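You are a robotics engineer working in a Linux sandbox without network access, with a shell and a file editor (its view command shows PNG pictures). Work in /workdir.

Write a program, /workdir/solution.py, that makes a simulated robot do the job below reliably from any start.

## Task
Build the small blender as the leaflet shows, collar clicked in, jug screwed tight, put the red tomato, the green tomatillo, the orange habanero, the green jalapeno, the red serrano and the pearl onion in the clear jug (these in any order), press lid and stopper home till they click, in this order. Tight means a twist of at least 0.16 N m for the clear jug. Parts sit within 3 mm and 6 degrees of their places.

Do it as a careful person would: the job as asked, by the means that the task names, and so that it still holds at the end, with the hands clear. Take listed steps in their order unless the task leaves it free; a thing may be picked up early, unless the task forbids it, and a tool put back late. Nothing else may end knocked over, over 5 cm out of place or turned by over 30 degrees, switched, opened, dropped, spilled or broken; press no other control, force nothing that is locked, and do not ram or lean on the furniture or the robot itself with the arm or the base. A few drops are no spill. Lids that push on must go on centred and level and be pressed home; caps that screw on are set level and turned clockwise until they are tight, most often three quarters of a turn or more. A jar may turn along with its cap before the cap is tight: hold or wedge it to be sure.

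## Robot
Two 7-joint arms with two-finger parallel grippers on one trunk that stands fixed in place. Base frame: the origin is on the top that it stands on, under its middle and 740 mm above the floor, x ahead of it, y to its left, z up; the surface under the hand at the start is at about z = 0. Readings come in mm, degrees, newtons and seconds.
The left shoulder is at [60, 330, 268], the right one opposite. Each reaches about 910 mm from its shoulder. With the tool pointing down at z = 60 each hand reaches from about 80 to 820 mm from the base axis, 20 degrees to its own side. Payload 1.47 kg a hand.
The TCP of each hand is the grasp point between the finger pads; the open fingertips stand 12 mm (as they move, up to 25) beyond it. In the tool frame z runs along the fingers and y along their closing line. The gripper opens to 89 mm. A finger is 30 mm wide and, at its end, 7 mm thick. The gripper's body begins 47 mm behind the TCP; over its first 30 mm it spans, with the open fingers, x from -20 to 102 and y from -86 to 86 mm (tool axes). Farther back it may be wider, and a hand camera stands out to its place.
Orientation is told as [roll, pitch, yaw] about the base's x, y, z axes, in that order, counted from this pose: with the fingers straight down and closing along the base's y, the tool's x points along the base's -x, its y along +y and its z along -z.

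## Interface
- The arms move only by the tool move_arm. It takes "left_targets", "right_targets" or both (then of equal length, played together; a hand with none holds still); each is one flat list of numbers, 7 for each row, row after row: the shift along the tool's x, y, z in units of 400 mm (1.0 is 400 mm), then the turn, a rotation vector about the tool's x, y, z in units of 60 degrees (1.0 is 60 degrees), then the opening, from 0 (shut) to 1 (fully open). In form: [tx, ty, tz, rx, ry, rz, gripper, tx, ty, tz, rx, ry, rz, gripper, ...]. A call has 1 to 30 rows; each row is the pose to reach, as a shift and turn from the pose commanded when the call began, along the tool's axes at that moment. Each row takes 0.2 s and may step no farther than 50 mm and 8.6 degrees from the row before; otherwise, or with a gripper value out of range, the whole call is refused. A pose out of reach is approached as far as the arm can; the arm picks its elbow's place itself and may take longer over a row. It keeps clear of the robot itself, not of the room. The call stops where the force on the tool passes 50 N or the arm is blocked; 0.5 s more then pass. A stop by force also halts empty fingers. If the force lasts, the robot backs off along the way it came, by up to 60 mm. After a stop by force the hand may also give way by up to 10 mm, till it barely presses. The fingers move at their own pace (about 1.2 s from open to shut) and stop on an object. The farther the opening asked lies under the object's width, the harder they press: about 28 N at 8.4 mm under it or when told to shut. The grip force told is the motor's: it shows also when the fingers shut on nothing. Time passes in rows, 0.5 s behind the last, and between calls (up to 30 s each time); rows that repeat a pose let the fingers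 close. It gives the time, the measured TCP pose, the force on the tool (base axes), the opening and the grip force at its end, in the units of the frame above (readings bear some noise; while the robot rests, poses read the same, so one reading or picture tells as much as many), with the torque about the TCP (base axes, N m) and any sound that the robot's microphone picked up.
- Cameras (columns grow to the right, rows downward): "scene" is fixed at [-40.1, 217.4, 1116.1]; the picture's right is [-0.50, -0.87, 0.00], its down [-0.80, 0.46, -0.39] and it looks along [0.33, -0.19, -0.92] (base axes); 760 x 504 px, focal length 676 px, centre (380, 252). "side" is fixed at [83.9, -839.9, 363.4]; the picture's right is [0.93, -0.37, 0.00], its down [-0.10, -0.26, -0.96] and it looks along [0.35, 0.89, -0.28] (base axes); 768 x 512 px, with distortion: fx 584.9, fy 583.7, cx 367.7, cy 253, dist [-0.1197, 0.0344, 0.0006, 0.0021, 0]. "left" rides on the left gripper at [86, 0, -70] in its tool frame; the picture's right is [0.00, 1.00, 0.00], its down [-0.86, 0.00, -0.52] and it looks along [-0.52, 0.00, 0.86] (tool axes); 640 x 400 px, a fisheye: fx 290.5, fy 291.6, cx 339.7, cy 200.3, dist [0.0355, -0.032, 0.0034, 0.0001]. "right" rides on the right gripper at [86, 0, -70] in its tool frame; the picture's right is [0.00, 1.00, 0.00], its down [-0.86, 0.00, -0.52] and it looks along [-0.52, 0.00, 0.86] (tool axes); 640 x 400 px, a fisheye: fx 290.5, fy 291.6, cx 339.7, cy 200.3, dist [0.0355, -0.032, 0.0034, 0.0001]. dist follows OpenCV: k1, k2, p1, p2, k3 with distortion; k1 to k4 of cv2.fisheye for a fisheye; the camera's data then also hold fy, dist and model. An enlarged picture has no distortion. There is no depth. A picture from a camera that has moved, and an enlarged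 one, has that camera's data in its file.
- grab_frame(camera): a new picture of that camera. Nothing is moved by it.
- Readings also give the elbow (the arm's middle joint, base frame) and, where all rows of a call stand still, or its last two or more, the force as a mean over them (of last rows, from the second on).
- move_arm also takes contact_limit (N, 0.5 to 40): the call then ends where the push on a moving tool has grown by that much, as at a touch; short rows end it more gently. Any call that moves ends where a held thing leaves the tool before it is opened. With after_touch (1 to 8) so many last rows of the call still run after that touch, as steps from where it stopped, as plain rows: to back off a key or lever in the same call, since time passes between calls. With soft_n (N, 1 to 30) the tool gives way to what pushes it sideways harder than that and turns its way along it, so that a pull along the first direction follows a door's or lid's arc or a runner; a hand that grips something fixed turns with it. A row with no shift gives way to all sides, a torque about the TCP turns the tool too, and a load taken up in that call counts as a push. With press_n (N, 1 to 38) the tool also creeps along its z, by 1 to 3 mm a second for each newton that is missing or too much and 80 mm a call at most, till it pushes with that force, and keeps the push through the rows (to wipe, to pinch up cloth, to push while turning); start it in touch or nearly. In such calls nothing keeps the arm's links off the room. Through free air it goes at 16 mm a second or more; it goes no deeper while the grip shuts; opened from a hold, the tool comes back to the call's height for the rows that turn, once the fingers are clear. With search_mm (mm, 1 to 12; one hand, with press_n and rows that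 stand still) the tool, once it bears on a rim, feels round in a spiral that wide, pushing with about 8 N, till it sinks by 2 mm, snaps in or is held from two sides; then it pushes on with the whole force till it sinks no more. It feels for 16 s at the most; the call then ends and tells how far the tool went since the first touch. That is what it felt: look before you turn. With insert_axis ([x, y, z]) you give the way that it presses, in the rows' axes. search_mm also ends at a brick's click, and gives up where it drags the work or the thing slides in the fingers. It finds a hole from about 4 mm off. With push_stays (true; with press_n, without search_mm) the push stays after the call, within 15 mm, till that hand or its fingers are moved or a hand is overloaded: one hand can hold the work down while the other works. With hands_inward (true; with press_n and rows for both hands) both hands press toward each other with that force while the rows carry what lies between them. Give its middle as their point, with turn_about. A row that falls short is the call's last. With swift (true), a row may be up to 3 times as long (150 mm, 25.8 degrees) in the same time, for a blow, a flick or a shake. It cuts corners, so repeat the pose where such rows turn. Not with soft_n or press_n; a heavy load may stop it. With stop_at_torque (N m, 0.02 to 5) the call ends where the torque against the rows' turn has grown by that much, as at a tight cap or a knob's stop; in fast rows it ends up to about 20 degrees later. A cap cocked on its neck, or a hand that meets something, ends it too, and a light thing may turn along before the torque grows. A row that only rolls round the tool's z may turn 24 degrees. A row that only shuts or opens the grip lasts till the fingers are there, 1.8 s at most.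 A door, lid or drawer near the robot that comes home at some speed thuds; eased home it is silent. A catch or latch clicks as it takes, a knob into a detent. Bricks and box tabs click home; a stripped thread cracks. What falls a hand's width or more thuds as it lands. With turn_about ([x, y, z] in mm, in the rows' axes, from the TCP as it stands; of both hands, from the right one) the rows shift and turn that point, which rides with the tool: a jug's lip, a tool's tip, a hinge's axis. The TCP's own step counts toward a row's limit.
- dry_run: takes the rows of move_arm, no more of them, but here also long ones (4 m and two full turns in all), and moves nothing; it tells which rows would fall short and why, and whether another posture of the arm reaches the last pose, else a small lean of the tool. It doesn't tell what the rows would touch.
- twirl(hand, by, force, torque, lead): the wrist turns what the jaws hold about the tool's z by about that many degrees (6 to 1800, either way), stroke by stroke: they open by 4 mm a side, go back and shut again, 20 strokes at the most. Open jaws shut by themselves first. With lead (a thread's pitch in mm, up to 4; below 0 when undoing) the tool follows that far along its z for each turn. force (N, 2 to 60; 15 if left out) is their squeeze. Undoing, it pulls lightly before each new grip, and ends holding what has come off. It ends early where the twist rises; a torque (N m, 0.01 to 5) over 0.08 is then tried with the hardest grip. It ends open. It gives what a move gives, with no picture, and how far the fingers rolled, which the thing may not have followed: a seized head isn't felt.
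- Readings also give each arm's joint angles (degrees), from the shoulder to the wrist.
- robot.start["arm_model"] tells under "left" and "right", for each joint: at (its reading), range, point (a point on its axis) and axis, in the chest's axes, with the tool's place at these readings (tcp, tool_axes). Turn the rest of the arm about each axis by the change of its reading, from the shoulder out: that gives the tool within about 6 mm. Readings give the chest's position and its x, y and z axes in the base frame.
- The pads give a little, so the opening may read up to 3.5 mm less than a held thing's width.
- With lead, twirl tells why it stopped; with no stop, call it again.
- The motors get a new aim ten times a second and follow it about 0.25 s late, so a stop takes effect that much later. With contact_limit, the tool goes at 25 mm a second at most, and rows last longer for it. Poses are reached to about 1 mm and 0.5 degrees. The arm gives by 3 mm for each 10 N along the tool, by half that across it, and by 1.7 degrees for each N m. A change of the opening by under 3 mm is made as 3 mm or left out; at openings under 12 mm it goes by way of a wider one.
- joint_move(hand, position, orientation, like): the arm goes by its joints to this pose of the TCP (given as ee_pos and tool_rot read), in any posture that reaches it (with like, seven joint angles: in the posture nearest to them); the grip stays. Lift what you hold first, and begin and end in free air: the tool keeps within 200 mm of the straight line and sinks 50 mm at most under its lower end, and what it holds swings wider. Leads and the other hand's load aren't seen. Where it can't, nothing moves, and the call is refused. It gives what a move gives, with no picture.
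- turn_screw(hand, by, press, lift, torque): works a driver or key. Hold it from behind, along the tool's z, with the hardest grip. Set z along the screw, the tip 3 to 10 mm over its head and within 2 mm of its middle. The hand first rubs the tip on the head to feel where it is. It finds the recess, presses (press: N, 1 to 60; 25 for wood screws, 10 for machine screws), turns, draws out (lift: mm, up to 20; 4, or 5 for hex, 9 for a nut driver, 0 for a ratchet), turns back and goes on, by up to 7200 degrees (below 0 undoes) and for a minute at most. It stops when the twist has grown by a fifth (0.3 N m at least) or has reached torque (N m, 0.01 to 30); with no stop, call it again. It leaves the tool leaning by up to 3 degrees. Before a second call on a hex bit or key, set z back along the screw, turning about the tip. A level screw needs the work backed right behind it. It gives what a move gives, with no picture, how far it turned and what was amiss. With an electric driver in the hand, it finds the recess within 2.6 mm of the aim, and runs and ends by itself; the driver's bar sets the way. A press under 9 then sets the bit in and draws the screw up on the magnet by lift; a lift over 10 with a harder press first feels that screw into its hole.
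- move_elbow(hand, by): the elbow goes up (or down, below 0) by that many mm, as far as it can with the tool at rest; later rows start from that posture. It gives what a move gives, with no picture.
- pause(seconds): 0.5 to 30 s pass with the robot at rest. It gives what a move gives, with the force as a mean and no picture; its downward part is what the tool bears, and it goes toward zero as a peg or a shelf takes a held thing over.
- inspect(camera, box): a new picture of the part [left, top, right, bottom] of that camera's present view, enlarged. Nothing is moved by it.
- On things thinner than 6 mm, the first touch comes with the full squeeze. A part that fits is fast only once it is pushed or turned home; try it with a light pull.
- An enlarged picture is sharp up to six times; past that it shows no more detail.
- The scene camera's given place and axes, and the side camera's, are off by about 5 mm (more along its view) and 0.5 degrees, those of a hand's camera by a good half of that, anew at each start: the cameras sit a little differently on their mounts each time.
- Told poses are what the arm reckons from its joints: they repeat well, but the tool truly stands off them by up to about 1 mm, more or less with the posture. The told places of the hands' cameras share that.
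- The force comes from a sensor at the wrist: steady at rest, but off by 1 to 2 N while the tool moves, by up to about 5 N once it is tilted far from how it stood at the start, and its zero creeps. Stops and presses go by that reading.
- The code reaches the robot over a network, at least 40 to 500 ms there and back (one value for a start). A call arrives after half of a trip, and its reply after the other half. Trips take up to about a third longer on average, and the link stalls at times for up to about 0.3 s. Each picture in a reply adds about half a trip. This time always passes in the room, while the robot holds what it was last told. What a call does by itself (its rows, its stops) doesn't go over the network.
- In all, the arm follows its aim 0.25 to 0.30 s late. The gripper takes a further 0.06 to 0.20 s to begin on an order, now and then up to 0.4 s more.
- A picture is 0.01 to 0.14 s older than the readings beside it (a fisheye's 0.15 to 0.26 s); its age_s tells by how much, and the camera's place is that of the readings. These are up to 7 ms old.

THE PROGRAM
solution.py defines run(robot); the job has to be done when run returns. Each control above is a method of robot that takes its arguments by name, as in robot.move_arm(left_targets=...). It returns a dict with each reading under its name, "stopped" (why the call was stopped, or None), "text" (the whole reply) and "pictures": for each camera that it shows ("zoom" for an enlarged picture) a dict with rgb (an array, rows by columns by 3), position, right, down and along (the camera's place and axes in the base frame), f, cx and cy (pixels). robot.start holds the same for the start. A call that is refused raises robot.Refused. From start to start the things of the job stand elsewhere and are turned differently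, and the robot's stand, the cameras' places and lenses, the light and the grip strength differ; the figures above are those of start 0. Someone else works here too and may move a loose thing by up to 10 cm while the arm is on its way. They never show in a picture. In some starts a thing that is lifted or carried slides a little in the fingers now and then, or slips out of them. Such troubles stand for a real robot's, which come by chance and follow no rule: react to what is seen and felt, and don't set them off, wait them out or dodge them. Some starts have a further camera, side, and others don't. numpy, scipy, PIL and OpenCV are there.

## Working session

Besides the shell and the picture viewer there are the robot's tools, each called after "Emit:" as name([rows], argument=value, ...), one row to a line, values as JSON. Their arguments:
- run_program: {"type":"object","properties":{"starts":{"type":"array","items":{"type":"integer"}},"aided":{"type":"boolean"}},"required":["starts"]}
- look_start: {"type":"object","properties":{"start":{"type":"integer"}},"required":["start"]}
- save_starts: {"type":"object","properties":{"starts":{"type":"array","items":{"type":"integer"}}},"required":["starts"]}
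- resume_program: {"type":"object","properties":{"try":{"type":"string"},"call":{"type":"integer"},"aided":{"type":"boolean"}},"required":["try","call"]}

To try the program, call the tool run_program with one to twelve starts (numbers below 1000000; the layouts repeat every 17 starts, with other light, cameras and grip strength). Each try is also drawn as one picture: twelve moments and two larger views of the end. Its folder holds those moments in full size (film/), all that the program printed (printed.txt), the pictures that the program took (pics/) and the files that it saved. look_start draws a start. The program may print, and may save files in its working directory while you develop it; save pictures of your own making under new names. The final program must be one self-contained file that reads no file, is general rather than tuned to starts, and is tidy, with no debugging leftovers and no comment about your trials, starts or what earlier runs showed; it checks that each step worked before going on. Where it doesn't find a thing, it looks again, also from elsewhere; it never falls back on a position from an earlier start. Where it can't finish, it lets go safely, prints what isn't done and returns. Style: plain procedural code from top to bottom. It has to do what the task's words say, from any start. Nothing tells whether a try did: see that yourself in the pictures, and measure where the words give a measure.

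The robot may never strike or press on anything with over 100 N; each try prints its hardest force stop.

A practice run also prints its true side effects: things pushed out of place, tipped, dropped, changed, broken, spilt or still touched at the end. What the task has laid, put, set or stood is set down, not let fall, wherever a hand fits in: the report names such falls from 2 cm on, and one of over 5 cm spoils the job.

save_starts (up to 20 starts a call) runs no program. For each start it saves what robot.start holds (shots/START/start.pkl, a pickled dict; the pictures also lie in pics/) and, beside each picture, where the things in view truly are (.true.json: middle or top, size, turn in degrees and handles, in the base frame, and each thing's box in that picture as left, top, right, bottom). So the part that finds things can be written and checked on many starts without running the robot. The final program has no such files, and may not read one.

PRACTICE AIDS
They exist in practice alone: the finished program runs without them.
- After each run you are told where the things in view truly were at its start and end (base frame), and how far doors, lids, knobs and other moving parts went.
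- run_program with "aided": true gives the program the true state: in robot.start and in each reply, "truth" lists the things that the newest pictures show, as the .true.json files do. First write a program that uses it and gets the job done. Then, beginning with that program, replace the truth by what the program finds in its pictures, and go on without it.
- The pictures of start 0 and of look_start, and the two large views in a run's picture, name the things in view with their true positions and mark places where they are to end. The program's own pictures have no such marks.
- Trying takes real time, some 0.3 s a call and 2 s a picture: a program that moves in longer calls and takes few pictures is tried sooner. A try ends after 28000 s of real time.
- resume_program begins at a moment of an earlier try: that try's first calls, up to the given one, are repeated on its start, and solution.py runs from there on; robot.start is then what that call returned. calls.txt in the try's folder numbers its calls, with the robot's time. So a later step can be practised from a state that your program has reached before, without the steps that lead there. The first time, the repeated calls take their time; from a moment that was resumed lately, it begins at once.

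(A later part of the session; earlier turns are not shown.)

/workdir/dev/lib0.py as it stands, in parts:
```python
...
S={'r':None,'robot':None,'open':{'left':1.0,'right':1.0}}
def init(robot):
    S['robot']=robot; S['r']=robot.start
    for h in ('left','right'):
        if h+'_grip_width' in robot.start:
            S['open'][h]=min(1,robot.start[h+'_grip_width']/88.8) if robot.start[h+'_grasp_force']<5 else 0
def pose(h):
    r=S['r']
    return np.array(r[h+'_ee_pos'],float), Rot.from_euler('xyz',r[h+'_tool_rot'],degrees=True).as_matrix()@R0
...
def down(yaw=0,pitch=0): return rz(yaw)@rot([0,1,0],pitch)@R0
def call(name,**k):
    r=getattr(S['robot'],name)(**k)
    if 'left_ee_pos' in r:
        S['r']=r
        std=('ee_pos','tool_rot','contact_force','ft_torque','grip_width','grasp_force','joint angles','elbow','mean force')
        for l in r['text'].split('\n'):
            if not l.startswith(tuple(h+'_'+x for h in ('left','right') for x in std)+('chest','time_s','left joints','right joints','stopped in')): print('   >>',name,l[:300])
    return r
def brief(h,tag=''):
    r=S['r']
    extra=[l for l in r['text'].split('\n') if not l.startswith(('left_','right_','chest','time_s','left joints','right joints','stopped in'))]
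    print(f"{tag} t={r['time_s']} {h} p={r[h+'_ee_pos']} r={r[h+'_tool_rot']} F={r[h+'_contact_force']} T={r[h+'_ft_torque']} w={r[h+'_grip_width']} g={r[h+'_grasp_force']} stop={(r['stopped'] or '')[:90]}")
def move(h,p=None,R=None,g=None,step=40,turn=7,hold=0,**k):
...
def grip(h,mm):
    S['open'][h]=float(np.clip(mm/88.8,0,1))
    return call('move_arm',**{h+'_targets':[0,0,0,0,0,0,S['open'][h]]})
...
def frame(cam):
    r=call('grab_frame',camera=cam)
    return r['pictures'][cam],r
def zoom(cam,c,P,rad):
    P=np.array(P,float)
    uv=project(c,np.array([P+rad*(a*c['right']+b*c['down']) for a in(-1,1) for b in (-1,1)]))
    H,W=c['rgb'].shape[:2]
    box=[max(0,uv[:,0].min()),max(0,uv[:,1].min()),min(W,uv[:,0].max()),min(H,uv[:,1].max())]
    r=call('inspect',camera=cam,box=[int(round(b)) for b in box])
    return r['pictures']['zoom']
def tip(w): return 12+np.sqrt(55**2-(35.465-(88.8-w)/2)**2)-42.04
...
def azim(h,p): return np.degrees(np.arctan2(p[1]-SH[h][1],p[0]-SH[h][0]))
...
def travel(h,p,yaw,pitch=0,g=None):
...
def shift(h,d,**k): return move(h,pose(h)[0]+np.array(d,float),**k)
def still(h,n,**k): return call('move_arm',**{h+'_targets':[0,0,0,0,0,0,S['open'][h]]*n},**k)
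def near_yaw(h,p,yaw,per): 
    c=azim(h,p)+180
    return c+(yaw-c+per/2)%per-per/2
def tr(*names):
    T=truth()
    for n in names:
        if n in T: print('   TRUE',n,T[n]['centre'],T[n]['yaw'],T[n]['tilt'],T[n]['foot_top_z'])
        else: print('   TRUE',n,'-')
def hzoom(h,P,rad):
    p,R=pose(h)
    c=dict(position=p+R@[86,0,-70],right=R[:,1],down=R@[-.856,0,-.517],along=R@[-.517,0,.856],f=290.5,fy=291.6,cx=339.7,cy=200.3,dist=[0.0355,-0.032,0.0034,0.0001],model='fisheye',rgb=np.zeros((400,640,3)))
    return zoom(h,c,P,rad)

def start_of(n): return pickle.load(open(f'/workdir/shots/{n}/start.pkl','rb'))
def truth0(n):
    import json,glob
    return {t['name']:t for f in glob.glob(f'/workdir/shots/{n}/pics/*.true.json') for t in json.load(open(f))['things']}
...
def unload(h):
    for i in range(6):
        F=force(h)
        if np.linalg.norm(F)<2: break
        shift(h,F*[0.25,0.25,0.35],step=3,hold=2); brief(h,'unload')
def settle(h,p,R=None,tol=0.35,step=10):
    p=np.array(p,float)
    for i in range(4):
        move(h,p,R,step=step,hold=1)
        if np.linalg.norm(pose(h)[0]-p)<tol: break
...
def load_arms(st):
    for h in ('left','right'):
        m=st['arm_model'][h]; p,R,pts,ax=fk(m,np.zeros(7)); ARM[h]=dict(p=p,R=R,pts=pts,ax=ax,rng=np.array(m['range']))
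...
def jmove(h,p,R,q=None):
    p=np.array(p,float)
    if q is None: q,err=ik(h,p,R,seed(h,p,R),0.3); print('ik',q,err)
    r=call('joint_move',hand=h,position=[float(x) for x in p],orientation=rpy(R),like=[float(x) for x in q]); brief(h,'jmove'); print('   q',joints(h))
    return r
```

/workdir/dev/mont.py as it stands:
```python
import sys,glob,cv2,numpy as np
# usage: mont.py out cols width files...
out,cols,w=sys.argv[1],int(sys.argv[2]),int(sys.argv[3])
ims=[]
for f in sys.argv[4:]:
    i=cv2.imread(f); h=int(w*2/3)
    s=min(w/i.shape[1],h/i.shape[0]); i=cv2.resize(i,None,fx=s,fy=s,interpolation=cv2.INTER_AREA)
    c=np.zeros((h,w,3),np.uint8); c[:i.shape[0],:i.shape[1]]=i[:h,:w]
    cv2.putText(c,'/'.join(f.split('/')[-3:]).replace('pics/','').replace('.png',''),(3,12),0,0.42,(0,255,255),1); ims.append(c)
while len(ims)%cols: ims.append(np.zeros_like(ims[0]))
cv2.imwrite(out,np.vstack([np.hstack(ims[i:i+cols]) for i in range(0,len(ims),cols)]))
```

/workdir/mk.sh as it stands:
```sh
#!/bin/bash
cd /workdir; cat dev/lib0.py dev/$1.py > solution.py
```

Emit:
resume_program(try="026_start1", call=161, aided=true)

```text
start 1: the program ran to its end; ended at 350 s after 57 calls; force stops 0; side effects: salsa tomato broken; picture: runs/028_start1/film.png
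truly, at the start (base frame, mm): teal motor unit middle [402.0, -176.0, 52.0], turned 10.0 degrees; steel rotor middle [468.0, 58.0, 27.0], turned 179.0 degrees; red gasket middle [295.0, 72.0, 18.0], turned -89.0 degrees; black jug collar middle [203.0, 32.0, 10.0], turned -56.0 degrees; clear jug middle [456.0, 194.0, 44.0], turned -78.0 degrees; red tomato middle [264.0, -424.0, 26.0], turned 103.0 degrees; mini jug top [494.0, 225.0, 50.0], turned -78.0 degrees; green tomatillo middle [232.0, -488.0, 23.0], turned 103.0 degrees; orange habanero middle [326.0, -455.0, 23.0], turned 103.0 degrees; green jalapeno middle [399.0, -491.0, 16.0], turned 161.0 degrees; red serrano middle [368.0, -555.0, 14.0], turned 142.0 degrees; pearl onion middle [295.0, -519.0, 24.0], turned 63.0 degrees; teal jug lid middle [214.0, -603.0, 22.0], turned -117.0 degrees; black lid stopper middle [339.0, -644.0, 20.0], turned -117.0 degrees; blender leaflet middle [630.0, -158.0, 133.0], turned -90.0 degrees; yellow prep board middle [376.0, 88.0, 10.0], turned -89.0 degrees
truly, at the end (base frame, mm): teal motor unit middle [399.0, -173.0, 52.0], turned 6.0 degrees; steel rotor middle [399.0, -170.0, 105.0], turned -126.0 degrees; red gasket middle [398.0, -169.0, 102.0], turned -63.0 degrees; black jug collar middle [399.0, -169.0, 102.0], turned 4.0 degrees; clear jug middle [416.0, -156.0, 179.0], turned 38.0 degrees; red tomato middle [410.0, -163.0, 139.0], turned 164.0 degrees; mini jug top [399.0, -169.0, 136.0], turned 38.0 degrees; green tomatillo middle [232.0, -488.0, 23.0], turned 103.0 degrees; orange habanero middle [326.0, -455.0, 23.0], turned 103.0 degrees; green jalapeno middle [399.0, -491.0, 16.0], turned 161.0 degrees; red serrano middle [368.0, -555.0,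 14.0], turned 142.0 degrees; pearl onion middle [381.0, -184.0, 141.0], turned 130.0 degrees; teal jug lid middle [214.0, -603.0, 22.0], turned -117.0 degrees; black lid stopper middle [339.0, -644.0, 20.0], turned -117.0 degrees; blender leaflet middle [630.0, -158.0, 133.0], turned -90.0 degrees; striped tortilla cloth middle [330.0, 358.0, 18.0], its own corners [[436.0, 322.0, 4.0], [384.0, 402.0, 7.0], [282.0, 331.0, 8.0], [367.0, 354.0, 22.0]], 19% lying open
=[0.07, -0.05, 0.0] w=57.9 g=0.1 stop=
[-20.1 -24.3  -6.9 177.7  -6.   26.8   3.5]
g45.0 t=304.2 right p=[264.9, -423.8, 37.7] r=[-0.1, 0.0, 155.6] F=[-0.1, -0.4, 0.0] T=[0.07, -0.01, 0.01] w=44.7 g=0.1 stop=
g42.0 t=305.7 right p=[264.9, -423.8, 37.7] r=[-0.1, 0.0, 155.6] F=[0.0, -0.6, 0.1] T=[0.1, 0.0, 0.01] w=42.0 g=0.0 stop=
g39.0 t=307.3 right p=[264.9, -423.8, 37.8] r=[-0.1, 0.0, 155.6] F=[-0.2, -0.6, 0.6] T=[0.1, -0.02, 0.0] w=39.9 g=1.1 stop=
g36.0 t=308.4 right p=[264.9, -423.8, 38.0] r=[-0.1, 0.0, 155.6] F=[-0.2, -0.5, 1.0] T=[0.11, 0.01, 0.0] w=38.4 g=8.1 stop=
g0 t=310.2 right p=[265.0, -424.0, 38.6] r=[-0.2, 0.0, 155.7] F=[-1.3, 0.0, 3.9] T=[0.12, 0.01, 0.01] w=34.8 g=22.3 stop=
up t=312.6 right p=[264.4, -423.2, 327.0] r=[-0.1, -0.2, 155.6] F=[0.1, -0.6, -0.4] T=[0.1, 0.02, 0.0] w=33.6 g=24.4 stop=
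   TRUE red tomato [263.0, -422.0, 314.0] 103.0 4 [294.0, 334.0]
low t=318.1 right p=[399.5, -168.1, 261.9] r=[0.1, -0.1, -154.7] F=[-0.4, -0.9, -0.4] T=[0.12, -0.06, 0.0] w=33.6 g=23.9 stop=
   TRUE red tomato [399.0, -168.0, 249.0] 153.0 5 [229.0, 269.0]
   >> move_arm heard: thud
rel t=321.1 right p=[399.7, -168.2, 262.7] r=[0.2, 0.0, -154.7] F=[-0.1, -0.8, 0.0] T=[0.12, -0.01, 0.0] w=48.0 g=0.0 stop=
   TRUE red tomato [411.0, -165.0, 140.0] 169.0 27 [113.0, 166.0]
pearl onion t=328.7 right p=[295.3, -519.6, 35.7] r=[0.0, -0.2, 141.5] F=[-0.1, -0.7, -0.1] T=[0.12, 0.0, 0.0] w=51.3 g=0.0 stop=
[-24.1  -6.9 -15.8 162.9  -4.6  24.1   2.9]
g36.0 t=329.9 right p=[295.4, -519.6, 35.9] r=[0.0, -0.1, 141.5] F=[0.1, -0.6, -0.2] T=[0.1, 0.02, 0.0] w=36.0 g=0.0 stop=
g33.0 t=331.5 right p=[295.4, -519.6, 35.9] r=[0.0, -0.1, 141.5] F=[0.0, -0.7, 0.0] T=[0.11, 0.0, 0.0] w=33.3 g=0.2 stop=
g30.0 t=333.0 right p=[295.5, -519.7, 36.5] r=[0.0, -0.1, 141.5] F=[0.2, -0.7, 0.1] T=[0.12, 0.03, 0.0] w=32.7 g=6.7 stop=
up t=335.5 right p=[295.0, -519.2, 326.6] r=[0.1, 0.0, 141.5] F=[0.0, -0.7, -0.1] T=[0.11, -0.01, 0.0] w=32.7 g=6.3 stop=
   TRUE pearl onion [294.0, -519.0, 314.0] 64.0 0 [299.0, 330.0]
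low t=345.2 right p=[400.0, -169.4, 219.7] r=[0.2, 0.1, -154.9] F=[-1.2, -0.5, 0.8] T=[0.05, -0.09, -0.04] w=32.7 g=6.9 stop=stopped in row 9 (right hand): the force on the tool changed by as much as was asked; the 
   TRUE pearl onion [399.0, -170.0, 207.0] 127.0 0 [192.0, 223.0]
rel t=348.2 right p=[400.2, -169.0, 220.7] r=[0.1, 0.2, -154.9] F=[-0.9, 1.2, 2.6] T=[0.17, -0.02, 0.01] w=37.2 g=0.2 stop=
   TRUE pearl onion [381.0, -184.0, 141.0] 130.0 84 [122.0, 161.0]
```

```bash
cd /workdir && cut -c1-200 runs/028_start1/printed.txt | head -16;  python3 dev/mont.py my/a.png 3 640 runs/028_start1/pics/*_zoom.png
```

```text
   TRUE clear jug [416.0, -156.0, 179.0] 38.0 0 [104.0, 254.0]
ik [ 27.12 -20.01  -1.44 118.26  -0.5   81.74 -59.53] 9.876986885739962e-05
jmove t=261.0 right p=[398.6, -169.4, 341.5] r=[0.0, -0.1, -94.7] F=[-0.1, -0.5, 0.0] T=[0.08, -0.02, 0.0] w=30.0 g=0.1 stop=
   q [ 24.3 -20.1   1.  118.4   0.2  81.7 -60.1]
depth w42 p0 t=266.2 right p=[399.6, -169.1, 222.9] r=[0.1, -0.1, -94.8] F=[-1.2, -0.7, 0.2] T=[0.09, -0.1, 0.0] w=41.7 g=0.0 stop=stopped in row 7 (right hand): the force on the tool changed by as mu
depth w42 p15 t=272.8 right p=[399.2, -169.8, 227.7] r=[-0.1, 15.1, -94.4] F=[-1.0, -0.5, 0.7] T=[0.07, -0.07, -0.02] w=42.0 g=0.0 stop=stopped in row 6 (right hand): the force on the tool changed by 
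depth w42 p25 t=279.2 right p=[400.0, -158.7, 228.3] r=[0.0, 24.9, -94.5] F=[-0.2, -0.4, 0.2] T=[0.07, -0.02, -0.01] w=42.0 g=0.1 stop=stopped in row 5 (right hand): the force on the tool changed by a
depth w20 p0 t=286.7 right p=[399.5, -168.5, 218.4] r=[0.2, 0.1, -94.8] F=[-0.4, -0.7, 1.0] T=[0.08, -0.05, -0.01] w=20.1 g=0.0 stop=stopped in row 8 (right hand): the force on the tool changed by as 
depth w20 p20 t=293.8 right p=[399.8, -159.0, 221.9] r=[-0.1, 19.9, -94.8] F=[-0.1, -0.9, 1.0] T=[0.08, 0.0, -0.01] w=20.1 g=0.1 stop=stopped in row 7 (right hand): the force on the tool changed by as
red tomato t=302.8 right p=[264.9, -423.8, 37.6] r=[-0.1, -0.1, 155.6] F=[-0.3, -0.4, 0.3] T=[0.07, -0.05, 0.0] w=57.9 g=0.1 stop=
[-20.1 -24.3  -6.9 177.7  -6.   26.8   3.5]
g45.0 t=304.2 right p=[264.9, -423.8, 37.7] r=[-0.1, 0.0, 155.6] F=[-0.1, -0.4, 0.0] T=[0.07, -0.01, 0.01] w=44.7 g=0.1 stop=
g42.0 t=305.7 right p=[264.9, -423.8, 37.7] r=[-0.1, 0.0, 155.6] F=[0.0, -0.6, 0.1] T=[0.1, 0.0, 0.01] w=42.0 g=0.0 stop=
g39.0 t=307.3 right p=[264.9, -423.8, 37.8] r=[-0.1, 0.0, 155.6] F=[-0.2, -0.6, 0.6] T=[0.1, -0.02, 0.0] w=39.9 g=1.1 stop=
g36.0 t=308.4 right p=[264.9, -423.8, 38.0] r=[-0.1, 0.0, 155.6] F=[-0.2, -0.5, 1.0] T=[0.11, 0.01, 0.0] w=38.4 g=8.1 stop=
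g0 t=310.2 right p=[265.0, -424.0, 38.6] r=[-0.2, 0.0, 155.7] F=[-1.3, 0.0, 3.9] T=[0.12, 0.01, 0.01] w=34.8 g=22.3 stop=
```

View /workdir/my/a.png

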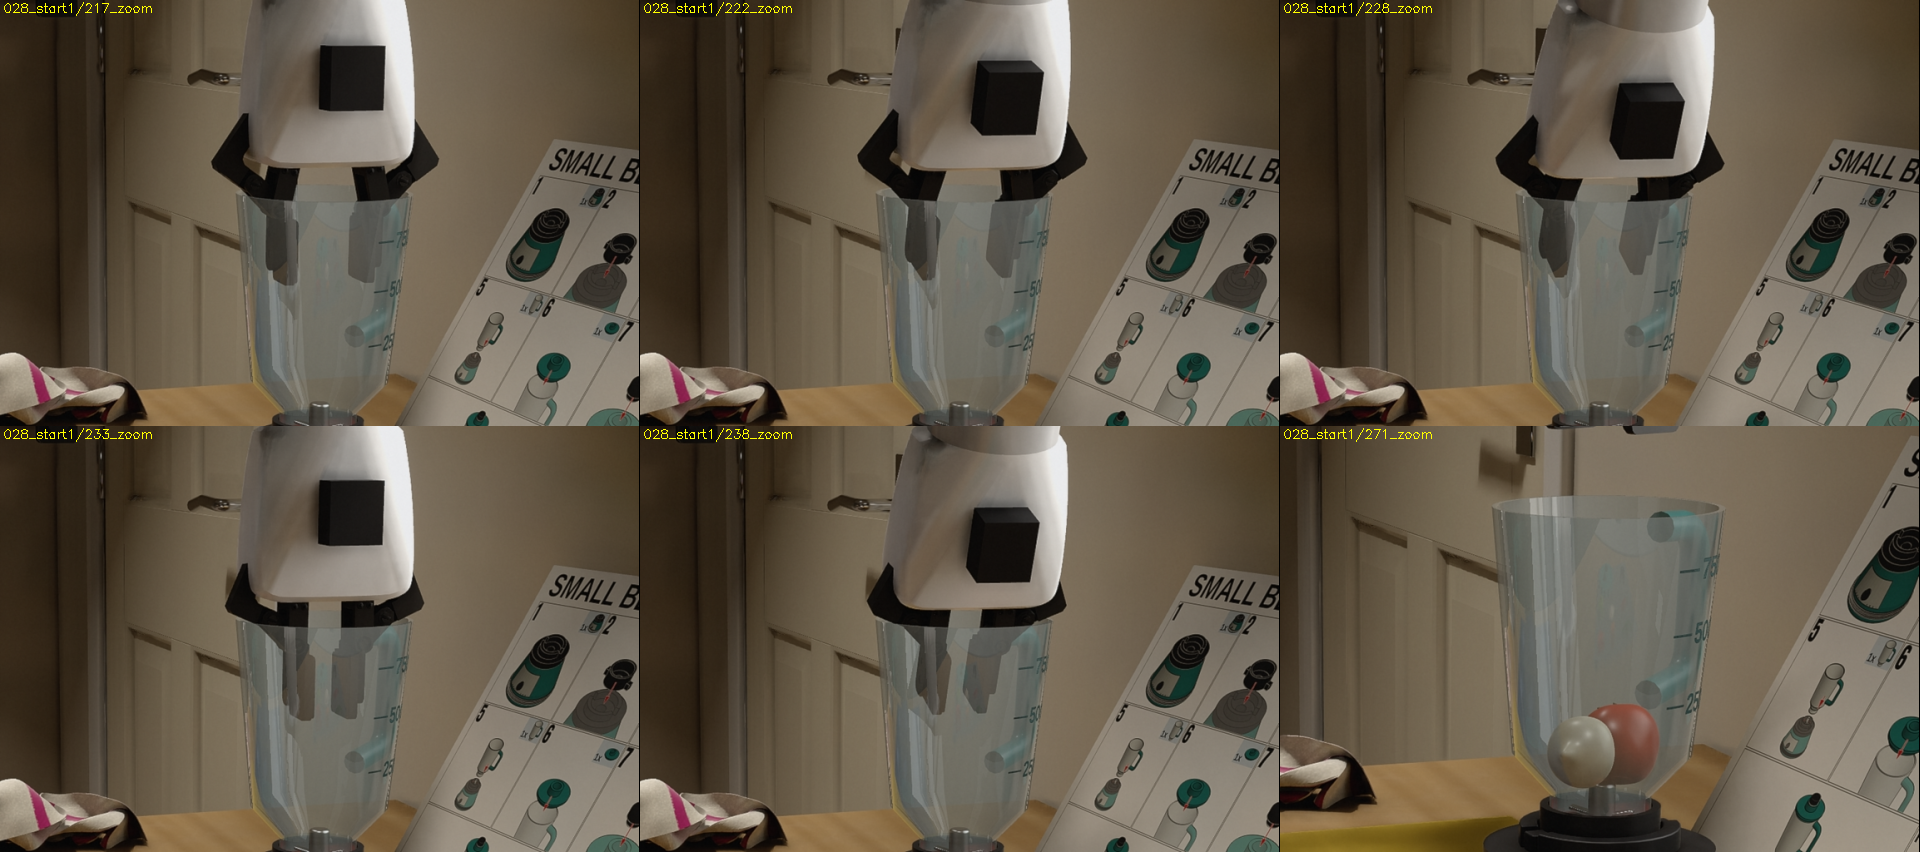

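```bash
cd /workdir && cat >> dev/lib0.py <<'EOF'
def gentle(h,w,goal=3.0):
    for i in range(14):
        S['open'][h]=w/88.8
        call('move_arm',**{h+'_targets':[0,0,0,0,0,0,(w+3.4)/88.8,0,0,0,0,0,0,w/88.8]})
        f=S['r'][h+'_grasp_force']; print(f'   gentle {w:.1f} w={S["r"][h+"_grip_width"]} f={f} t={S["r"]["time_s"]}')
        if f>=goal: return True
        w-=1.5 if f<0.7 else max(0.4,(goal+1-f)/2.8)
EOF
cat > dev/e22.py <<'EOF'
def run(robot):
    init(robot); side=start_of(1)['pictures']['side']; load_arms(start_of(1)); T=truth0(1)
    h='right'; M=np.array([399,-169.3,112]); S['open'][h]=0
    grip(h,30); shift(h,[0,0,110]); az=azim(h,M); jmove(h,M+[0,0,230],down(az+180))
    for n in ('red tomato','green tomatillo','pearl onion','orange habanero','green jalapeno','red serrano'):
        C=np.array(T[n]['centre']); w=T[n]['size'][1]
        yaw=near_yaw(h,C,T[n]['yaw'],180) if w<25 else azim(h,C)+180
        travel(h,C+[0,0,300],yaw,0,g=(w+14)/88.8); move(h,C+[0,0,70]); P=C.copy(); P[2]=max(8+2+tip(w),C[2]-8+tip(w)); move(h,P,step=15); brief(h,n)
        gentle(h,w+1.5)
        shift(h,[0,0,290]); brief(h,'up'); tr(n)
        travel(h,M+[0,0,200],az+180,0); move(h,M+[0,0,141.6-27+(42-w)*-0.2],step=20,hold=1)
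        brief(h,'low'); tr(n); grip(h,w+4); still(h,4); brief(h,'rel'); tr(n); move(h,M+[0,0,200])
    zoom('side',side,M+[0,0,80],100); move(h,M+[0,0,230],down(az+180,28)); frame('right'); hzoom(h,M+[0,0,100],70)
EOF
./mk.sh e22
```

```text
(no output)
```

Emit:
resume_program(try="026_start1", call=161, aided=true)

```text
start 1: the program ran to its end; ended at 419 s after 89 calls; force stops 0; side effects: none; picture: runs/029_start1/film.png
truly, at the start (base frame, mm): teal motor unit middle [402.0, -176.0, 52.0], turned 10.0 degrees; steel rotor middle [468.0, 58.0, 27.0], turned 179.0 degrees; red gasket middle [295.0, 72.0, 18.0], turned -89.0 degrees; black jug collar middle [203.0, 32.0, 10.0], turned -56.0 degrees; clear jug middle [456.0, 194.0, 44.0], turned -78.0 degrees; red tomato middle [264.0, -424.0, 26.0], turned 103.0 degrees; mini jug top [494.0, 225.0, 50.0], turned -78.0 degrees; green tomatillo middle [232.0, -488.0, 23.0], turned 103.0 degrees; orange habanero middle [326.0, -455.0, 23.0], turned 103.0 degrees; green jalapeno middle [399.0, -491.0, 16.0], turned 161.0 degrees; red serrano middle [368.0, -555.0, 14.0], turned 142.0 degrees; pearl onion middle [295.0, -519.0, 24.0], turned 63.0 degrees; teal jug lid middle [214.0, -603.0, 22.0], turned -117.0 degrees; black lid stopper middle [339.0, -644.0, 20.0], turned -117.0 degrees; blender leaflet middle [630.0, -158.0, 133.0], turned -90.0 degrees; yellow prep board middle [376.0, 88.0, 10.0], turned -89.0 degrees
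truly, at the end (base frame, mm): teal motor unit middle [399.0, -173.0, 52.0], turned 6.0 degrees; steel rotor middle [399.0, -170.0, 105.0], turned -126.0 degrees; red gasket middle [398.0, -169.0, 102.0], turned -63.0 degrees; black jug collar middle [399.0, -169.0, 102.0], turned 4.0 degrees; clear jug middle [416.0, -156.0, 179.0], turned 38.0 degrees; red tomato middle [411.0, -176.0, 140.0], turned 150.0 degrees; mini jug top [399.0, -169.0, 136.0], turned 38.0 degrees; green tomatillo middle [383.0, -152.0, 149.0], turned -168.0 degrees; orange habanero middle [411.0, -148.0, 160.0], turned -146.0 degrees; green jalapeno middle [419.0, -192.0, 161.0], turned -131.0 degrees; red serrano middle [407.0, -184.0, 164.0], turned -124.0 degrees; pearl onion middle [378.0, -187.0, 154.0], turned 178.0 degrees; teal jug lid middle [214.0, -603.0, 22.0], turned -117.0 degrees; black lid stopper middle [339.0, -644.0, 20.0], turned -117.0 degrees; blender leaflet middle [630.0, -158.0, 133.0], turned -90.0 degrees; striped tortilla cloth middle [330.0, 358.0, 18.0], its own corners [[436.0, 322.0, 4.0], [384.0, 402.0, 7.0], [282.0, 331.0, 8.0], [367.0, 354.0, 22.0]], 19% lying open
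 26.5 w=26.7 f=1.2 t=345.3
   gentle 25.5 w=28.5 f=0.6 t=347.3
   gentle 24.0 w=26.1 f=6.3 t=349.1
up t=351.6 right p=[325.7, -455.4, 329.2] r=[0.0, 0.1, 154.9] F=[0.0, -0.6, 0.0] T=[0.1, -0.01, -0.01] w=26.1 g=6.3 stop=
   TRUE orange habanero [325.0, -456.0, 313.0] 103.0 7 [295.0, 330.0]
low t=356.2 right p=[399.8, -169.3, 223.4] r=[0.1, -0.1, -154.7] F=[0.0, -0.8, 0.3] T=[0.12, -0.01, 0.0] w=26.1 g=5.6 stop=
   TRUE orange habanero [400.0, -170.0, 207.0] 153.0 7 [190.0, 224.0]
rel t=359.0 right p=[399.8, -169.3, 223.6] r=[0.0, -0.1, -154.7] F=[0.0, -0.6, 0.2] T=[0.09, -0.01, 0.0] w=32.4 g=0.0 stop=
   TRUE orange habanero [400.0, -166.0, 172.0] 164.0 33 [149.0, 195.0]
green jalapeno t=366.8 right p=[399.8, -491.2, 35.1] r=[0.0, 0.0, 161.1] F=[0.0, -0.8, 0.4] T=[0.12, -0.01, -0.01] w=36.3 g=0.0 stop=
   gentle 23.5 w=23.1 f=0.0 t=368.4
   gentle 22.0 w=22.5 f=0.0 t=370.1
   gentle 20.5 w=20.1 f=1.1 t=371.9
   gentle 19.5 w=20.1 f=0.6 t=373.6
   gentle 18.0 w=19.5 f=5.2 t=375.0
up t=377.4 right p=[398.6, -490.4, 324.6] r=[0.0, 0.0, 161.1] F=[0.1, -0.6, -0.3] T=[0.12, 0.01, 0.0] w=19.5 g=6.0 stop=
   TRUE green jalapeno [398.0, -491.0, 306.0] 161.0 24 [291.0, 322.0]
low t=382.2 right p=[398.3, -169.8, 222.4] r=[-0.2, 0.0, -154.7] F=[0.0, -0.7, -0.1] T=[0.12, 0.0, -0.01] w=19.5 g=5.9 stop=
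   TRUE green jalapeno [398.0, -170.0, 204.0] -155.0 24 [188.0, 219.0]
rel t=385.2 right p=[399.1, -169.6, 222.4] r=[-0.2, 0.1, -154.7] F=[0.1, -0.6, 0.1] T=[0.09, -0.01, -0.01] w=25.5 g=0.1 stop=
   TRUE green jalapeno [407.0, -171.0, 195.0] -160.0 13 [181.0, 208.0]
red serrano t=394.8 right p=[367.4, -555.8, 34.5] r=[0.3, -0.1, 142.1] F=[-0.3, -0.6, 0.0] T=[0.1, -0.05, 0.0] w=31.5 g=0.1 stop=
   gentle 19.5 w=19.5 f=0.2 t=396.4
   gentle 18.0 w=19.5 f=0.0 t=397.6
   gentle 16.5 w=16.8 f=0.0 t=399.3
   gentle 15.0 w=14.7 f=2.3 t=401.1
   gentle 14.4 w=15.3 f=0.3 t=402.8
   gentle 12.9 w=14.4 f=5.4 t=404.2
up t=406.7 right p=[366.3, -554.9, 325.2] r=[0.3, 0.0, 142.1] F=[0.4, -0.7, 0.0] T=[0.12, 0.06, -0.01] w=14.4 g=6.3 stop=
   TRUE red serrano [366.0, -555.0, 305.0] 142.0 64 [291.0, 319.0]
low t=411.9 right p=[399.6, -169.3, 222.1] r=[-0.1, 0.2, -154.8] F=[-0.2, -0.6, 0.2] T=[0.1, -0.04, 0.0] w=14.4 g=6.2 stop=
   TRUE red serrano [400.0, -170.0, 201.0] -155.0 64 [187.0, 216.0]
rel t=415.1 right p=[399.6, -169.4, 222.1] r=[-0.1, 0.2, -154.8] F=[-0.3, -0.9, 0.1] T=[0.14, -0.06, -0.01] w=21.9 g=0.0 stop=
   TRUE red serrano [404.0, -176.0, 189.0] -144.0 90 [172.0, 206.0]
```

```bash
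cd /workdir && cut -c1-130 runs/029_start1/printed.txt | grep -v '^up\|^low\|^rel';  python3 dev/mont.py my/a.png 3 640 runs/029_start1/pics/*_{zoom,right}.png; tail -2 runs/029_start1/calls.txt
```

```text
ik [ 25.36 -20.02  -0.   118.27  -0.01  81.74  -0.  ] 7.39315851705914e-10
jmove t=259.0 right p=[399.2, -169.1, 341.8] r=[0.2, 0.1, -154.8] F=[-0.3, -0.4, -0.1] T=[0.07, -0.04, -0.01] w=30.0 g=0.0 stop=
   q [ 24.  -20.1   1.2 118.3   0.2  81.6  -0.1]
red tomato t=265.5 right p=[264.5, -424.1, 42.0] r=[-0.2, -0.3, 155.4] F=[-0.2, -0.6, -0.2] T=[0.08, -0.03, 0.0] w=54.9 g=0.1 stop
   gentle 42.5 w=42.9 f=0.1 t=267.1
   gentle 41.0 w=40.5 f=0.7 t=268.9
   gentle 39.8 w=40.5 f=0.7 t=270.6
   gentle 38.6 w=39.9 f=9.4 t=272.4
   TRUE red tomato [264.0, -424.0, 316.0] 103.0 5 [295.0, 336.0]
   TRUE red tomato [398.0, -171.0, 209.0] 153.0 5 [189.0, 230.0]
   TRUE red tomato [409.0, -177.0, 139.0] 156.0 27 [112.0, 167.0]
green tomatillo t=290.9 right p=[232.7, -488.4, 39.5] r=[0.1, 0.0, 137.5] F=[0.0, -0.9, 0.2] T=[0.15, 0.01, 0.01] w=50.4 g=0.1 sto
   gentle 37.5 w=37.2 f=0.0 t=292.2
   gentle 36.0 w=36.0 f=0.1 t=293.6
   gentle 34.5 w=35.1 f=1.0 t=295.2
   gentle 33.4 w=34.5 f=3.4 t=297.2
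   TRUE green tomatillo [232.0, -488.0, 313.0] 104.0 4 [296.0, 331.0]
   TRUE green tomatillo [399.0, -171.0, 209.0] 171.0 4 [191.0, 226.0]
   TRUE green tomatillo [383.0, -153.0, 150.0] -171.0 46 [122.0, 178.0]
pearl onion t=315.8 right p=[295.5, -519.5, 39.7] r=[-0.1, -0.2, 141.2] F=[0.0, -0.4, 0.1] T=[0.06, 0.0, 0.0] w=48.0 g=0.1 stop=
   gentle 35.5 w=36.0 f=0.0 t=317.1
   gentle 34.0 w=33.3 f=0.0 t=318.9
   gentle 32.5 w=33.3 f=1.1 t=320.7
   gentle 31.5 w=33.3 f=3.0 t=322.4
   TRUE pearl onion [294.0, -517.0, 314.0] 63.0 0 [298.0, 330.0]
   TRUE pearl onion [399.0, -170.0, 208.0] 127.0 0 [193.0, 224.0]
   TRUE pearl onion [378.0, -187.0, 154.0] 177.0 55 [127.0, 181.0]
orange habanero t=340.5 right p=[326.1, -455.2, 39.3] r=[-0.1, 0.1, 154.9] F=[-0.3, -0.5, 0.1] T=[0.08, -0.05, 0.0] w=42.3 g=0.0 s
   gentle 29.5 w=29.1 f=0.1 t=342.1
   gentle 28.0 w=27.9 f=0.1 t=343.7
   gentle 26.5 w=26.7 f=1.2 t=345.3
   gentle 25.5 w=28.5 f=0.6 t=347.3
   gentle 24.0 w=26.1 f=6.3 t=349.1
   TRUE orange habanero [325.0, -456.0, 313.0] 103.0 7 [295.0, 330.0]
   TRUE orange habanero [400.0, -170.0, 207.0] 153.0 7 [190.0, 224.0]
   TRUE orange habanero [400.0, -166.0, 172.0] 164.0 33 [149.0, 195.0]
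green jalapeno t=366.8 right p=[399.8, -491.2, 35.1] r=[0.0, 0.0, 161.1] F=[0.0, -0.8, 0.4] T=[0.12, -0.01, -0.01] w=36.3 g=0.0 st
   gentle 23.5 w=23.1 f=0.0 t=368.4
   gentle 22.0 w=22.5 f=0.0 t=370.1
   gentle 20.5 w=20.1 f=1.1 t=371.9
   gentle 19.5 w=20.1 f=0.6 t=373.6
   gentle 18.0 w=19.5 f=5.2 t=375.0
   TRUE green jalapeno [398.0, -491.0, 306.0] 161.0 24 [291.0, 322.0]
   TRUE green jalapeno [398.0, -170.0, 204.0] -155.0 24 [188.0, 219.0]
   TRUE green jalapeno [407.0, -171.0, 195.0] -160.0 13 [181.0, 208.0]
red serrano t=394.8 right p=[367.4, -555.8, 34.5] r=[0.3, -0.1, 142.1] F=[-0.3, -0.6, 0.0] T=[0.1, -0.05, 0.0] w=31.5 g=0.1 stop=
   gentle 19.5 w=19.5 f=0.2 t=396.4
   gentle 18.0 w=19.5 f=0.0 t=397.6
   gentle 16.5 w=16.8 f=0.0 t=399.3
   gentle 15.0 w=14.7 f=2.3 t=401.1
   gentle 14.4 w=15.3 f=0.3 t=402.8
   gentle 12.9 w=14.4 f=5.4 t=404.2
   TRUE red serrano [366.0, -555.0, 305.0] 142.0 64 [291.0, 319.0]
   TRUE red serrano [400.0, -170.0, 201.0] -155.0 64 [187.0, 216.0]
   TRUE red serrano [404.0, -176.0, 189.0] -144.0 90 [172.0, 206.0]
249 418.7 s grab_frame
250 419.1 s inspect
```

View /workdir/my/a.png

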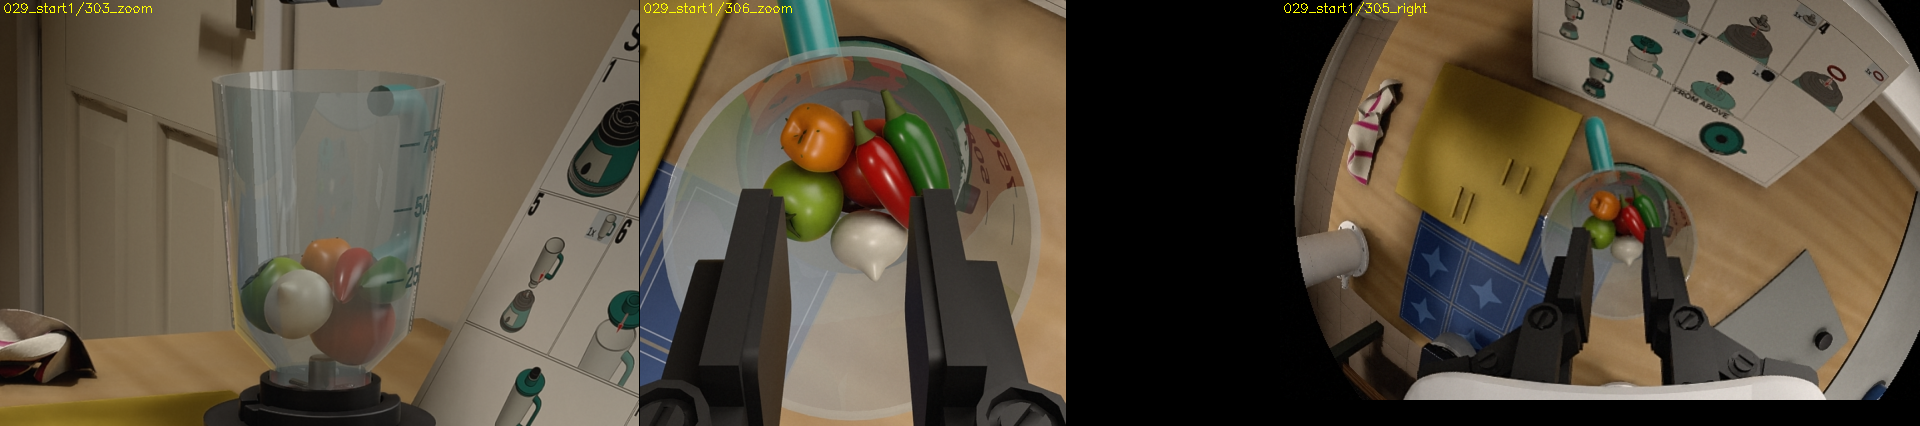

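```bash
cd /workdir && cat > dev/e23.py <<'EOF'
def run(robot):
    init(robot); side=start_of(1)['pictures']['side']; load_arms(start_of(1)); T=truth0(1)
    h='right'; M=np.array([399,-169.3,0]); az=azim(h,M)
    C=np.array(T['teal jug lid']['centre']); yaw=azim(h,C)+180
    travel(h,C+[0,0,300],yaw,0,g=64/88.8); move(h,C+[0,0,70]); settle(h,[C[0],C[1],30+tip(64)]); shift(h,[0,0,-14],step=2,contact_limit=2); brief(h,'lid touch'); print(pose(h)[0][2]-tip(64))
    shift(h,[0,0,tip(46)-tip(64)+0.7],hold=1); grip(h,0); brief(h,'lid grip'); zoom('side',side,C,70)
    shift(h,[0,0,290]); brief(h,'up'); tr('teal jug lid')
    travel(h,M+[0,0,320],az+180,0); settle(h,M+[1.5,0,300]); tr('teal jug lid'); zoom('side',side,M+[0,0,260],70)
    shift(h,[0,0,-25],step=2,contact_limit=2); brief(h,'touch'); tr('teal jug lid')
    for f in (4,8,12,16,20,25,30,35):
        r=still(h,4,press_n=f,soft_n=2); brief(h,f'press{f}'); tr('teal jug lid')
        if r.get('heard'): break
    zoom('side',side,M+[0,0,260],70); unload(h); grip(h,62); shift(h,[0,0,50]); tr('teal jug lid','clear jug','black jug collar')
    C=np.array(T['black lid stopper']['centre']); yaw=azim(h,C)+180
    travel(h,C+[0,0,300],yaw,0,g=56/88.8); move(h,C+[0,0,70]); settle(h,[C[0],C[1],32-11+tip(38)]); grip(h,0); brief(h,'stopper grip');  zoom('side',side,C,50)
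    shift(h,[0,0,290]); brief(h,'up'); tr('black lid stopper')
    travel(h,M+[0,0,340],az+180,0); settle(h,M+[1,0,315]); tr('black lid stopper'); zoom('side',side,M+[0,0,280],50)
    shift(h,[0,0,-25],step=2,contact_limit=2); brief(h,'touch'); tr('black lid stopper')
    for f in (4,8,12,16,20,25,30,35):
        r=still(h,4,press_n=f,soft_n=2); brief(h,f'press{f}'); tr('black lid stopper')
        if r.get('heard'): break
    zoom('side',side,M+[0,0,280],50); unload(h); grip(h,62); shift(h,[0,0,50]); tr('teal jug lid','clear jug','black lid stopper')
EOF
./mk.sh e23
```

```text
(no output)
```

Emit:
resume_program(try="029_start1", call=248, aided=true)

```text
start 1: the program ran to its end; ended at 524 s after 66 calls; force stops 0; side effects: none; picture: runs/030_start1/film.png
truly, at the start (base frame, mm): teal motor unit middle [402.0, -176.0, 52.0], turned 10.0 degrees; steel rotor middle [468.0, 58.0, 27.0], turned 179.0 degrees; red gasket middle [295.0, 72.0, 18.0], turned -89.0 degrees; black jug collar middle [203.0, 32.0, 10.0], turned -56.0 degrees; clear jug middle [456.0, 194.0, 44.0], turned -78.0 degrees; red tomato middle [264.0, -424.0, 26.0], turned 103.0 degrees; mini jug top [494.0, 225.0, 50.0], turned -78.0 degrees; green tomatillo middle [232.0, -488.0, 23.0], turned 103.0 degrees; orange habanero middle [326.0, -455.0, 23.0], turned 103.0 degrees; green jalapeno middle [399.0, -491.0, 16.0], turned 161.0 degrees; red serrano middle [368.0, -555.0, 14.0], turned 142.0 degrees; pearl onion middle [295.0, -519.0, 24.0], turned 63.0 degrees; teal jug lid middle [214.0, -603.0, 22.0], turned -117.0 degrees; black lid stopper middle [339.0, -644.0, 20.0], turned -117.0 degrees; blender leaflet middle [630.0, -158.0, 133.0],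 turned -90.0 degrees; yellow prep board middle [376.0, 88.0, 10.0], turned -89.0 degrees
truly, at the end (base frame, mm): teal motor unit middle [399.0, -173.0, 52.0], turned 6.0 degrees; steel rotor middle [399.0, -170.0, 105.0], turned -126.0 degrees; red gasket middle [398.0, -169.0, 102.0], turned -64.0 degrees; black jug collar middle [399.0, -169.0, 102.0], turned 4.0 degrees; clear jug middle [416.0, -156.0, 179.0], turned 38.0 degrees; red tomato middle [410.0, -176.0, 139.0], turned 149.0 degrees; mini jug top [399.0, -169.0, 136.0], turned 38.0 degrees; green tomatillo middle [383.0, -152.0, 149.0], turned -167.0 degrees; orange habanero middle [411.0, -148.0, 159.0], turned -148.0 degrees; green jalapeno middle [419.0, -192.0, 161.0], turned -131.0 degrees; red serrano middle [406.0, -185.0, 164.0], turned -124.0 degrees; pearl onion middle [378.0, -187.0, 154.0], turned 180.0 degrees; teal jug lid middle [399.0, -169.0, 260.0], turned -32.0 degrees; black lid stopper middle [399.0, -169.0, 276.0], turned -43.0 degrees; blender leaflet middle [630.0, -158.0, 133.0], turned -90.0 degrees; striped tortilla cloth middle [330.0, 358.0, 18.0], its own corners [[436.0, 322.0, 4.0], [384.0, 402.0, 7.0], [282.0, 331.0, 8.0], [367.0, 354.0, 22.0]], 19% lying open
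ch t=502.4 right p=[399.9, -169.6, 310.5] r=[0.1, 0.2, -154.5] F=[-0.2, -0.6, 0.2] T=[0.1, -0.01, -0.01] w=36.9 g=27.8 stop=stopped in row 4 (right hand): the force on the tool changed by as much as was asked; the 
   TRUE black lid stopper [401.0, -170.0, 286.0] -43.0 0 [273.0, 298.0]
press4 t=504.0 right p=[400.4, -169.2, 307.5] r=[0.0, 0.1, -154.5] F=[-1.7, -0.3, -0.5] T=[0.07, 0.07, -0.01] w=36.9 g=28.2 stop=
   TRUE black lid stopper [401.0, -169.0, 282.0] -43.0 0 [270.0, 294.0]
press8 t=505.6 right p=[400.1, -169.0, 303.3] r=[0.0, 0.3, -154.5] F=[-5.1, -0.6, 8.4] T=[0.02, 0.13, 0.0] w=36.9 g=27.8 stop=
   TRUE black lid stopper [401.0, -169.0, 278.0] -43.0 0 [266.0, 290.0]
press12 t=507.1 right p=[399.8, -168.8, 303.2] r=[0.1, 0.6, -154.5] F=[-3.5, -1.6, 12.7] T=[0.0, 0.13, -0.01] w=36.9 g=27.9 stop=
   TRUE black lid stopper [400.0, -169.0, 278.0] -43.0 0 [266.0, 290.0]
press16 t=508.7 right p=[399.4, -169.2, 303.0] r=[0.1, 0.9, -154.5] F=[-2.0, -0.5, 15.0] T=[0.03, 0.07, 0.0] w=36.9 g=27.8 stop=
   TRUE black lid stopper [400.0, -169.0, 278.0] -43.0 0 [266.0, 290.0]
press20 t=510.3 right p=[399.4, -169.1, 302.9] r=[0.1, 1.2, -154.5] F=[-2.3, -0.9, 19.5] T=[0.04, 0.08, -0.01] w=36.9 g=27.5 stop=
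   TRUE black lid stopper [400.0, -169.0, 278.0] -43.0 0 [266.0, 290.0]
   >> move_arm heard: snap, snap
press25 t=511.9 right p=[398.4, -169.2, 300.7] r=[0.1, 1.3, -154.5] F=[-4.2, -1.9, 22.8] T=[0.01, 0.09, -0.01] w=36.9 g=27.4 stop=
   TRUE black lid stopper [399.0, -169.0, 276.0] -43.0 0 [264.0, 288.0]
unload t=514.1 right p=[397.4, -169.6, 300.8] r=[0.1, 1.4, -154.6] F=[3.1, 0.8, 10.4] T=[0.09, -0.16, 0.0] w=36.9 g=27.7 stop=
unload t=515.7 right p=[397.4, -169.7, 300.9] r=[0.1, 1.1, -154.6] F=[4.7, 2.2, 3.9] T=[0.12, -0.16, -0.02] w=36.9 g=27.4 stop=
unload t=517.1 right p=[397.6, -169.7, 300.9] r=[0.1, 0.9, -154.5] F=[3.0, 2.1, 2.7] T=[0.11, -0.14, -0.02] w=36.9 g=28.2 stop=
unload t=518.5 right p=[397.8, -169.5, 300.9] r=[0.1, 0.6, -154.6] F=[1.5, 0.2, 2.7] T=[0.1, -0.14, -0.01] w=36.9 g=27.6 stop=
unload t=519.9 right p=[398.3, -169.2, 301.1] r=[0.1, 0.4, -154.6] F=[0.6, -0.2, 2.6] T=[0.11, -0.11, -0.03] w=36.9 g=27.1 stop=
unload t=521.3 right p=[398.4, -169.2, 301.1] r=[0.1, 0.3, -154.6] F=[0.4, -0.2, 0.6] T=[0.07, -0.07, -0.02] w=36.9 g=28.1 stop=
   TRUE teal jug lid [399.0, -169.0, 260.0] -32.0 0 [246.0, 274.0]
   TRUE clear jug [416.0, -156.0, 179.0] 38.0 0 [104.0, 254.0]
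   TRUE black lid stopper [399.0, -169.0, 276.0] -43.0 0 [264.0, 288.0]
```

```bash
cd /workdir && cut -c1-170 runs/030_start1/printed.txt | head -40;  python3 dev/mont.py my/a.png 3 640 runs/030_start1/pics/*_zoom.png; tail -2 runs/030_start1/calls.txt
```

```text
lid touch t=432.1 right p=[213.3, -602.8, 40.9] r=[-0.1, 0.1, 119.1] F=[-0.2, 0.0, 1.0] T=[0.05, 0.01, -0.01] w=63.6 g=0.5 stop=stopped in row 7 (right hand): the force o
21.009991237733594
lid grip t=435.4 right p=[213.4, -603.2, 44.9] r=[-0.2, 0.1, 119.1] F=[-0.5, -0.1, 0.8] T=[0.08, -0.01, -0.02] w=45.3 g=27.2 stop=
up t=438.2 right p=[213.4, -602.5, 334.7] r=[-0.1, 0.1, 119.1] F=[-0.3, -0.4, -0.5] T=[0.06, -0.04, -0.01] w=45.3 g=27.4 stop=
   TRUE teal jug lid [213.0, -602.0, 312.0] -117.0 0 [298.0, 326.0]
   TRUE teal jug lid [401.0, -169.0, 277.0] -31.0 0 [263.0, 291.0]
touch t=449.8 right p=[401.7, -169.1, 290.1] r=[0.0, 0.0, -154.7] F=[0.0, -0.4, -0.5] T=[0.07, 0.0, 0.0] w=45.3 g=26.7 stop=stopped in row 7 (right hand): the force on th
   TRUE teal jug lid [402.0, -169.0, 267.0] -31.0 1 [252.0, 283.0]
press4 t=451.4 right p=[401.1, -168.8, 288.9] r=[0.3, 0.4, -154.7] F=[-0.7, -1.0, 3.7] T=[-0.02, -0.17, -0.04] w=45.3 g=27.5 stop=
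   TRUE teal jug lid [401.0, -169.0, 266.0] -31.0 2 [249.0, 283.0]
press8 t=453.0 right p=[401.1, -168.7, 288.5] r=[0.6, 0.6, -154.8] F=[-3.9, -0.8, 8.3] T=[-0.12, -0.27, -0.1] w=45.3 g=26.8 stop=
   TRUE teal jug lid [402.0, -169.0, 266.0] -31.0 3 [248.0, 283.0]
press12 t=454.6 right p=[400.8, -168.9, 288.3] r=[0.8, 1.0, -154.7] F=[-3.1, -0.5, 10.4] T=[-0.22, -0.4, -0.08] w=45.3 g=27.6 stop=
   TRUE teal jug lid [402.0, -169.0, 265.0] -31.0 3 [247.0, 284.0]
press16 t=456.2 right p=[400.6, -168.8, 287.8] r=[1.0, 1.4, -154.7] F=[-3.8, -1.7, 14.6] T=[-0.29, -0.55, -0.06] w=45.3 g=27.2 stop=
   TRUE teal jug lid [402.0, -169.0, 265.0] -31.0 4 [246.0, 284.0]
press20 t=457.8 right p=[400.3, -168.9, 287.3] r=[1.3, 1.8, -154.6] F=[-2.7, -1.6, 18.8] T=[-0.38, -0.72, -0.02] w=45.3 g=26.9 stop=
   TRUE teal jug lid [401.0, -169.0, 264.0] -31.0 5 [244.0, 285.0]
press25 t=459.4 right p=[400.2, -169.1, 287.2] r=[1.3, 1.9, -154.6] F=[-1.8, -0.5, 23.7] T=[-0.42, -0.56, -0.04] w=45.3 g=27.0 stop=
   TRUE teal jug lid [401.0, -169.0, 264.0] -31.0 5 [244.0, 285.0]
press30 t=461.0 right p=[400.1, -169.1, 287.2] r=[1.3, 2.1, -154.6] F=[-0.9, -0.6, 28.1] T=[-0.47, -0.49, -0.03] w=45.3 g=27.5 stop=
   TRUE teal jug lid [401.0, -169.0, 264.0] -31.0 5 [244.0, 285.0]
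press35 t=462.6 right p=[400.2, -169.0, 287.2] r=[1.4, 2.1, -154.6] F=[-3.8, -1.8, 34.9] T=[-0.51, -0.38, -0.02] w=45.3 g=26.9 stop=
   TRUE teal jug lid [401.0, -169.0, 264.0] -31.0 5 [244.0, 285.0]
unload t=465.0 right p=[398.8, -169.7, 287.0] r=[1.2, 2.1, -154.3] F=[3.2, 1.0, 14.2] T=[-0.28, -0.77, 0.13] w=44.7 g=27.5 stop=
unload t=466.6 right p=[397.8, -169.8, 283.4] r=[0.1, 0.8, -154.6] F=[3.9, 3.7, 2.8] T=[0.1, -0.19, 0.0] w=44.7 g=26.7 stop=
unload t=468.0 right p=[398.0, -169.6, 283.5] r=[0.1, 0.6, -154.6] F=[2.0, 1.7, 1.7] T=[0.1, -0.18, -0.01] w=44.7 g=26.1 stop=
unload t=469.4 right p=[397.9, -169.3, 283.7] r=[0.1, 0.4, -154.7] F=[2.1, 0.4, 0.9] T=[0.08, -0.16, -0.01] w=44.7 g=26.3 stop=
unload t=470.8 right p=[398.4, -169.8, 283.6] r=[0.0, 0.3, -154.7] F=[0.9, 1.8, 2.4] T=[0.12, -0.16, 0.0] w=44.7 g=26.3 stop=
unload t=472.2 right p=[398.4, -169.7, 283.6] r=[0.1, 0.2, -154.7] F=[0.5, 0.6, 0.8] T=[0.11, -0.09, -0.01] w=44.7 g=26.2 stop=
   TRUE teal jug lid [399.0, -170.0, 261.0] -32.0 0 [247.0, 275.0]
   TRUE clear jug [416.0, -156.0, 179.0] 38.0 0 [104.0, 254.0]
   TRUE black jug collar [399.0, -169.0, 102.0] 4.0 0 [92.0, 112.0]
stopper grip t=488.4 right p=[338.7, -643.4, 45.1] r=[0.2, -0.1, 131.5] F=[-0.3, -0.7, 0.3] T=[0.1, -0.05, -0.02] w=36.9 g=27.7 stop=
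up t=491.4 right p=[337.9, -643.7, 336.1] r=[0.2, -0.1, 131.5] F=[-0.4, -0.5, 0.0] T=[0.08, -0.06, -0.01] w=36.9 g=27.7 stop=
   TRUE black lid stopper [338.0, -644.0, 311.0] -117.0 0 [299.0, 323.0]
   TRUE black lid stopper [401.0, -170.0, 290.0] -43.0 0 [278.0, 303.0]
touch t=502.4 right p=[399.9, -169.6, 310.5] r=[0.1, 0.2, -154.5] F=[-0.2, -0.6, 0.2] T=[0.1, -0.01, -0.01] w=36.9 g=27.8 stop=stopped in row 4 (right hand): the force on
   TRUE black lid stopper [401.0, -170.0, 286.0] -43.0 0 [273.0, 298.0]
press4 t=504.0 right p=[400.4, -169.2, 307.5] r=[0.0, 0.1, -154.5] F=[-1.7, -0.3, -0.5] T=[0.07, 0.07, -0.01] w=36.9 g=28.2 stop=
313 522.9 s move_arm
314 524.1 s move_arm
```

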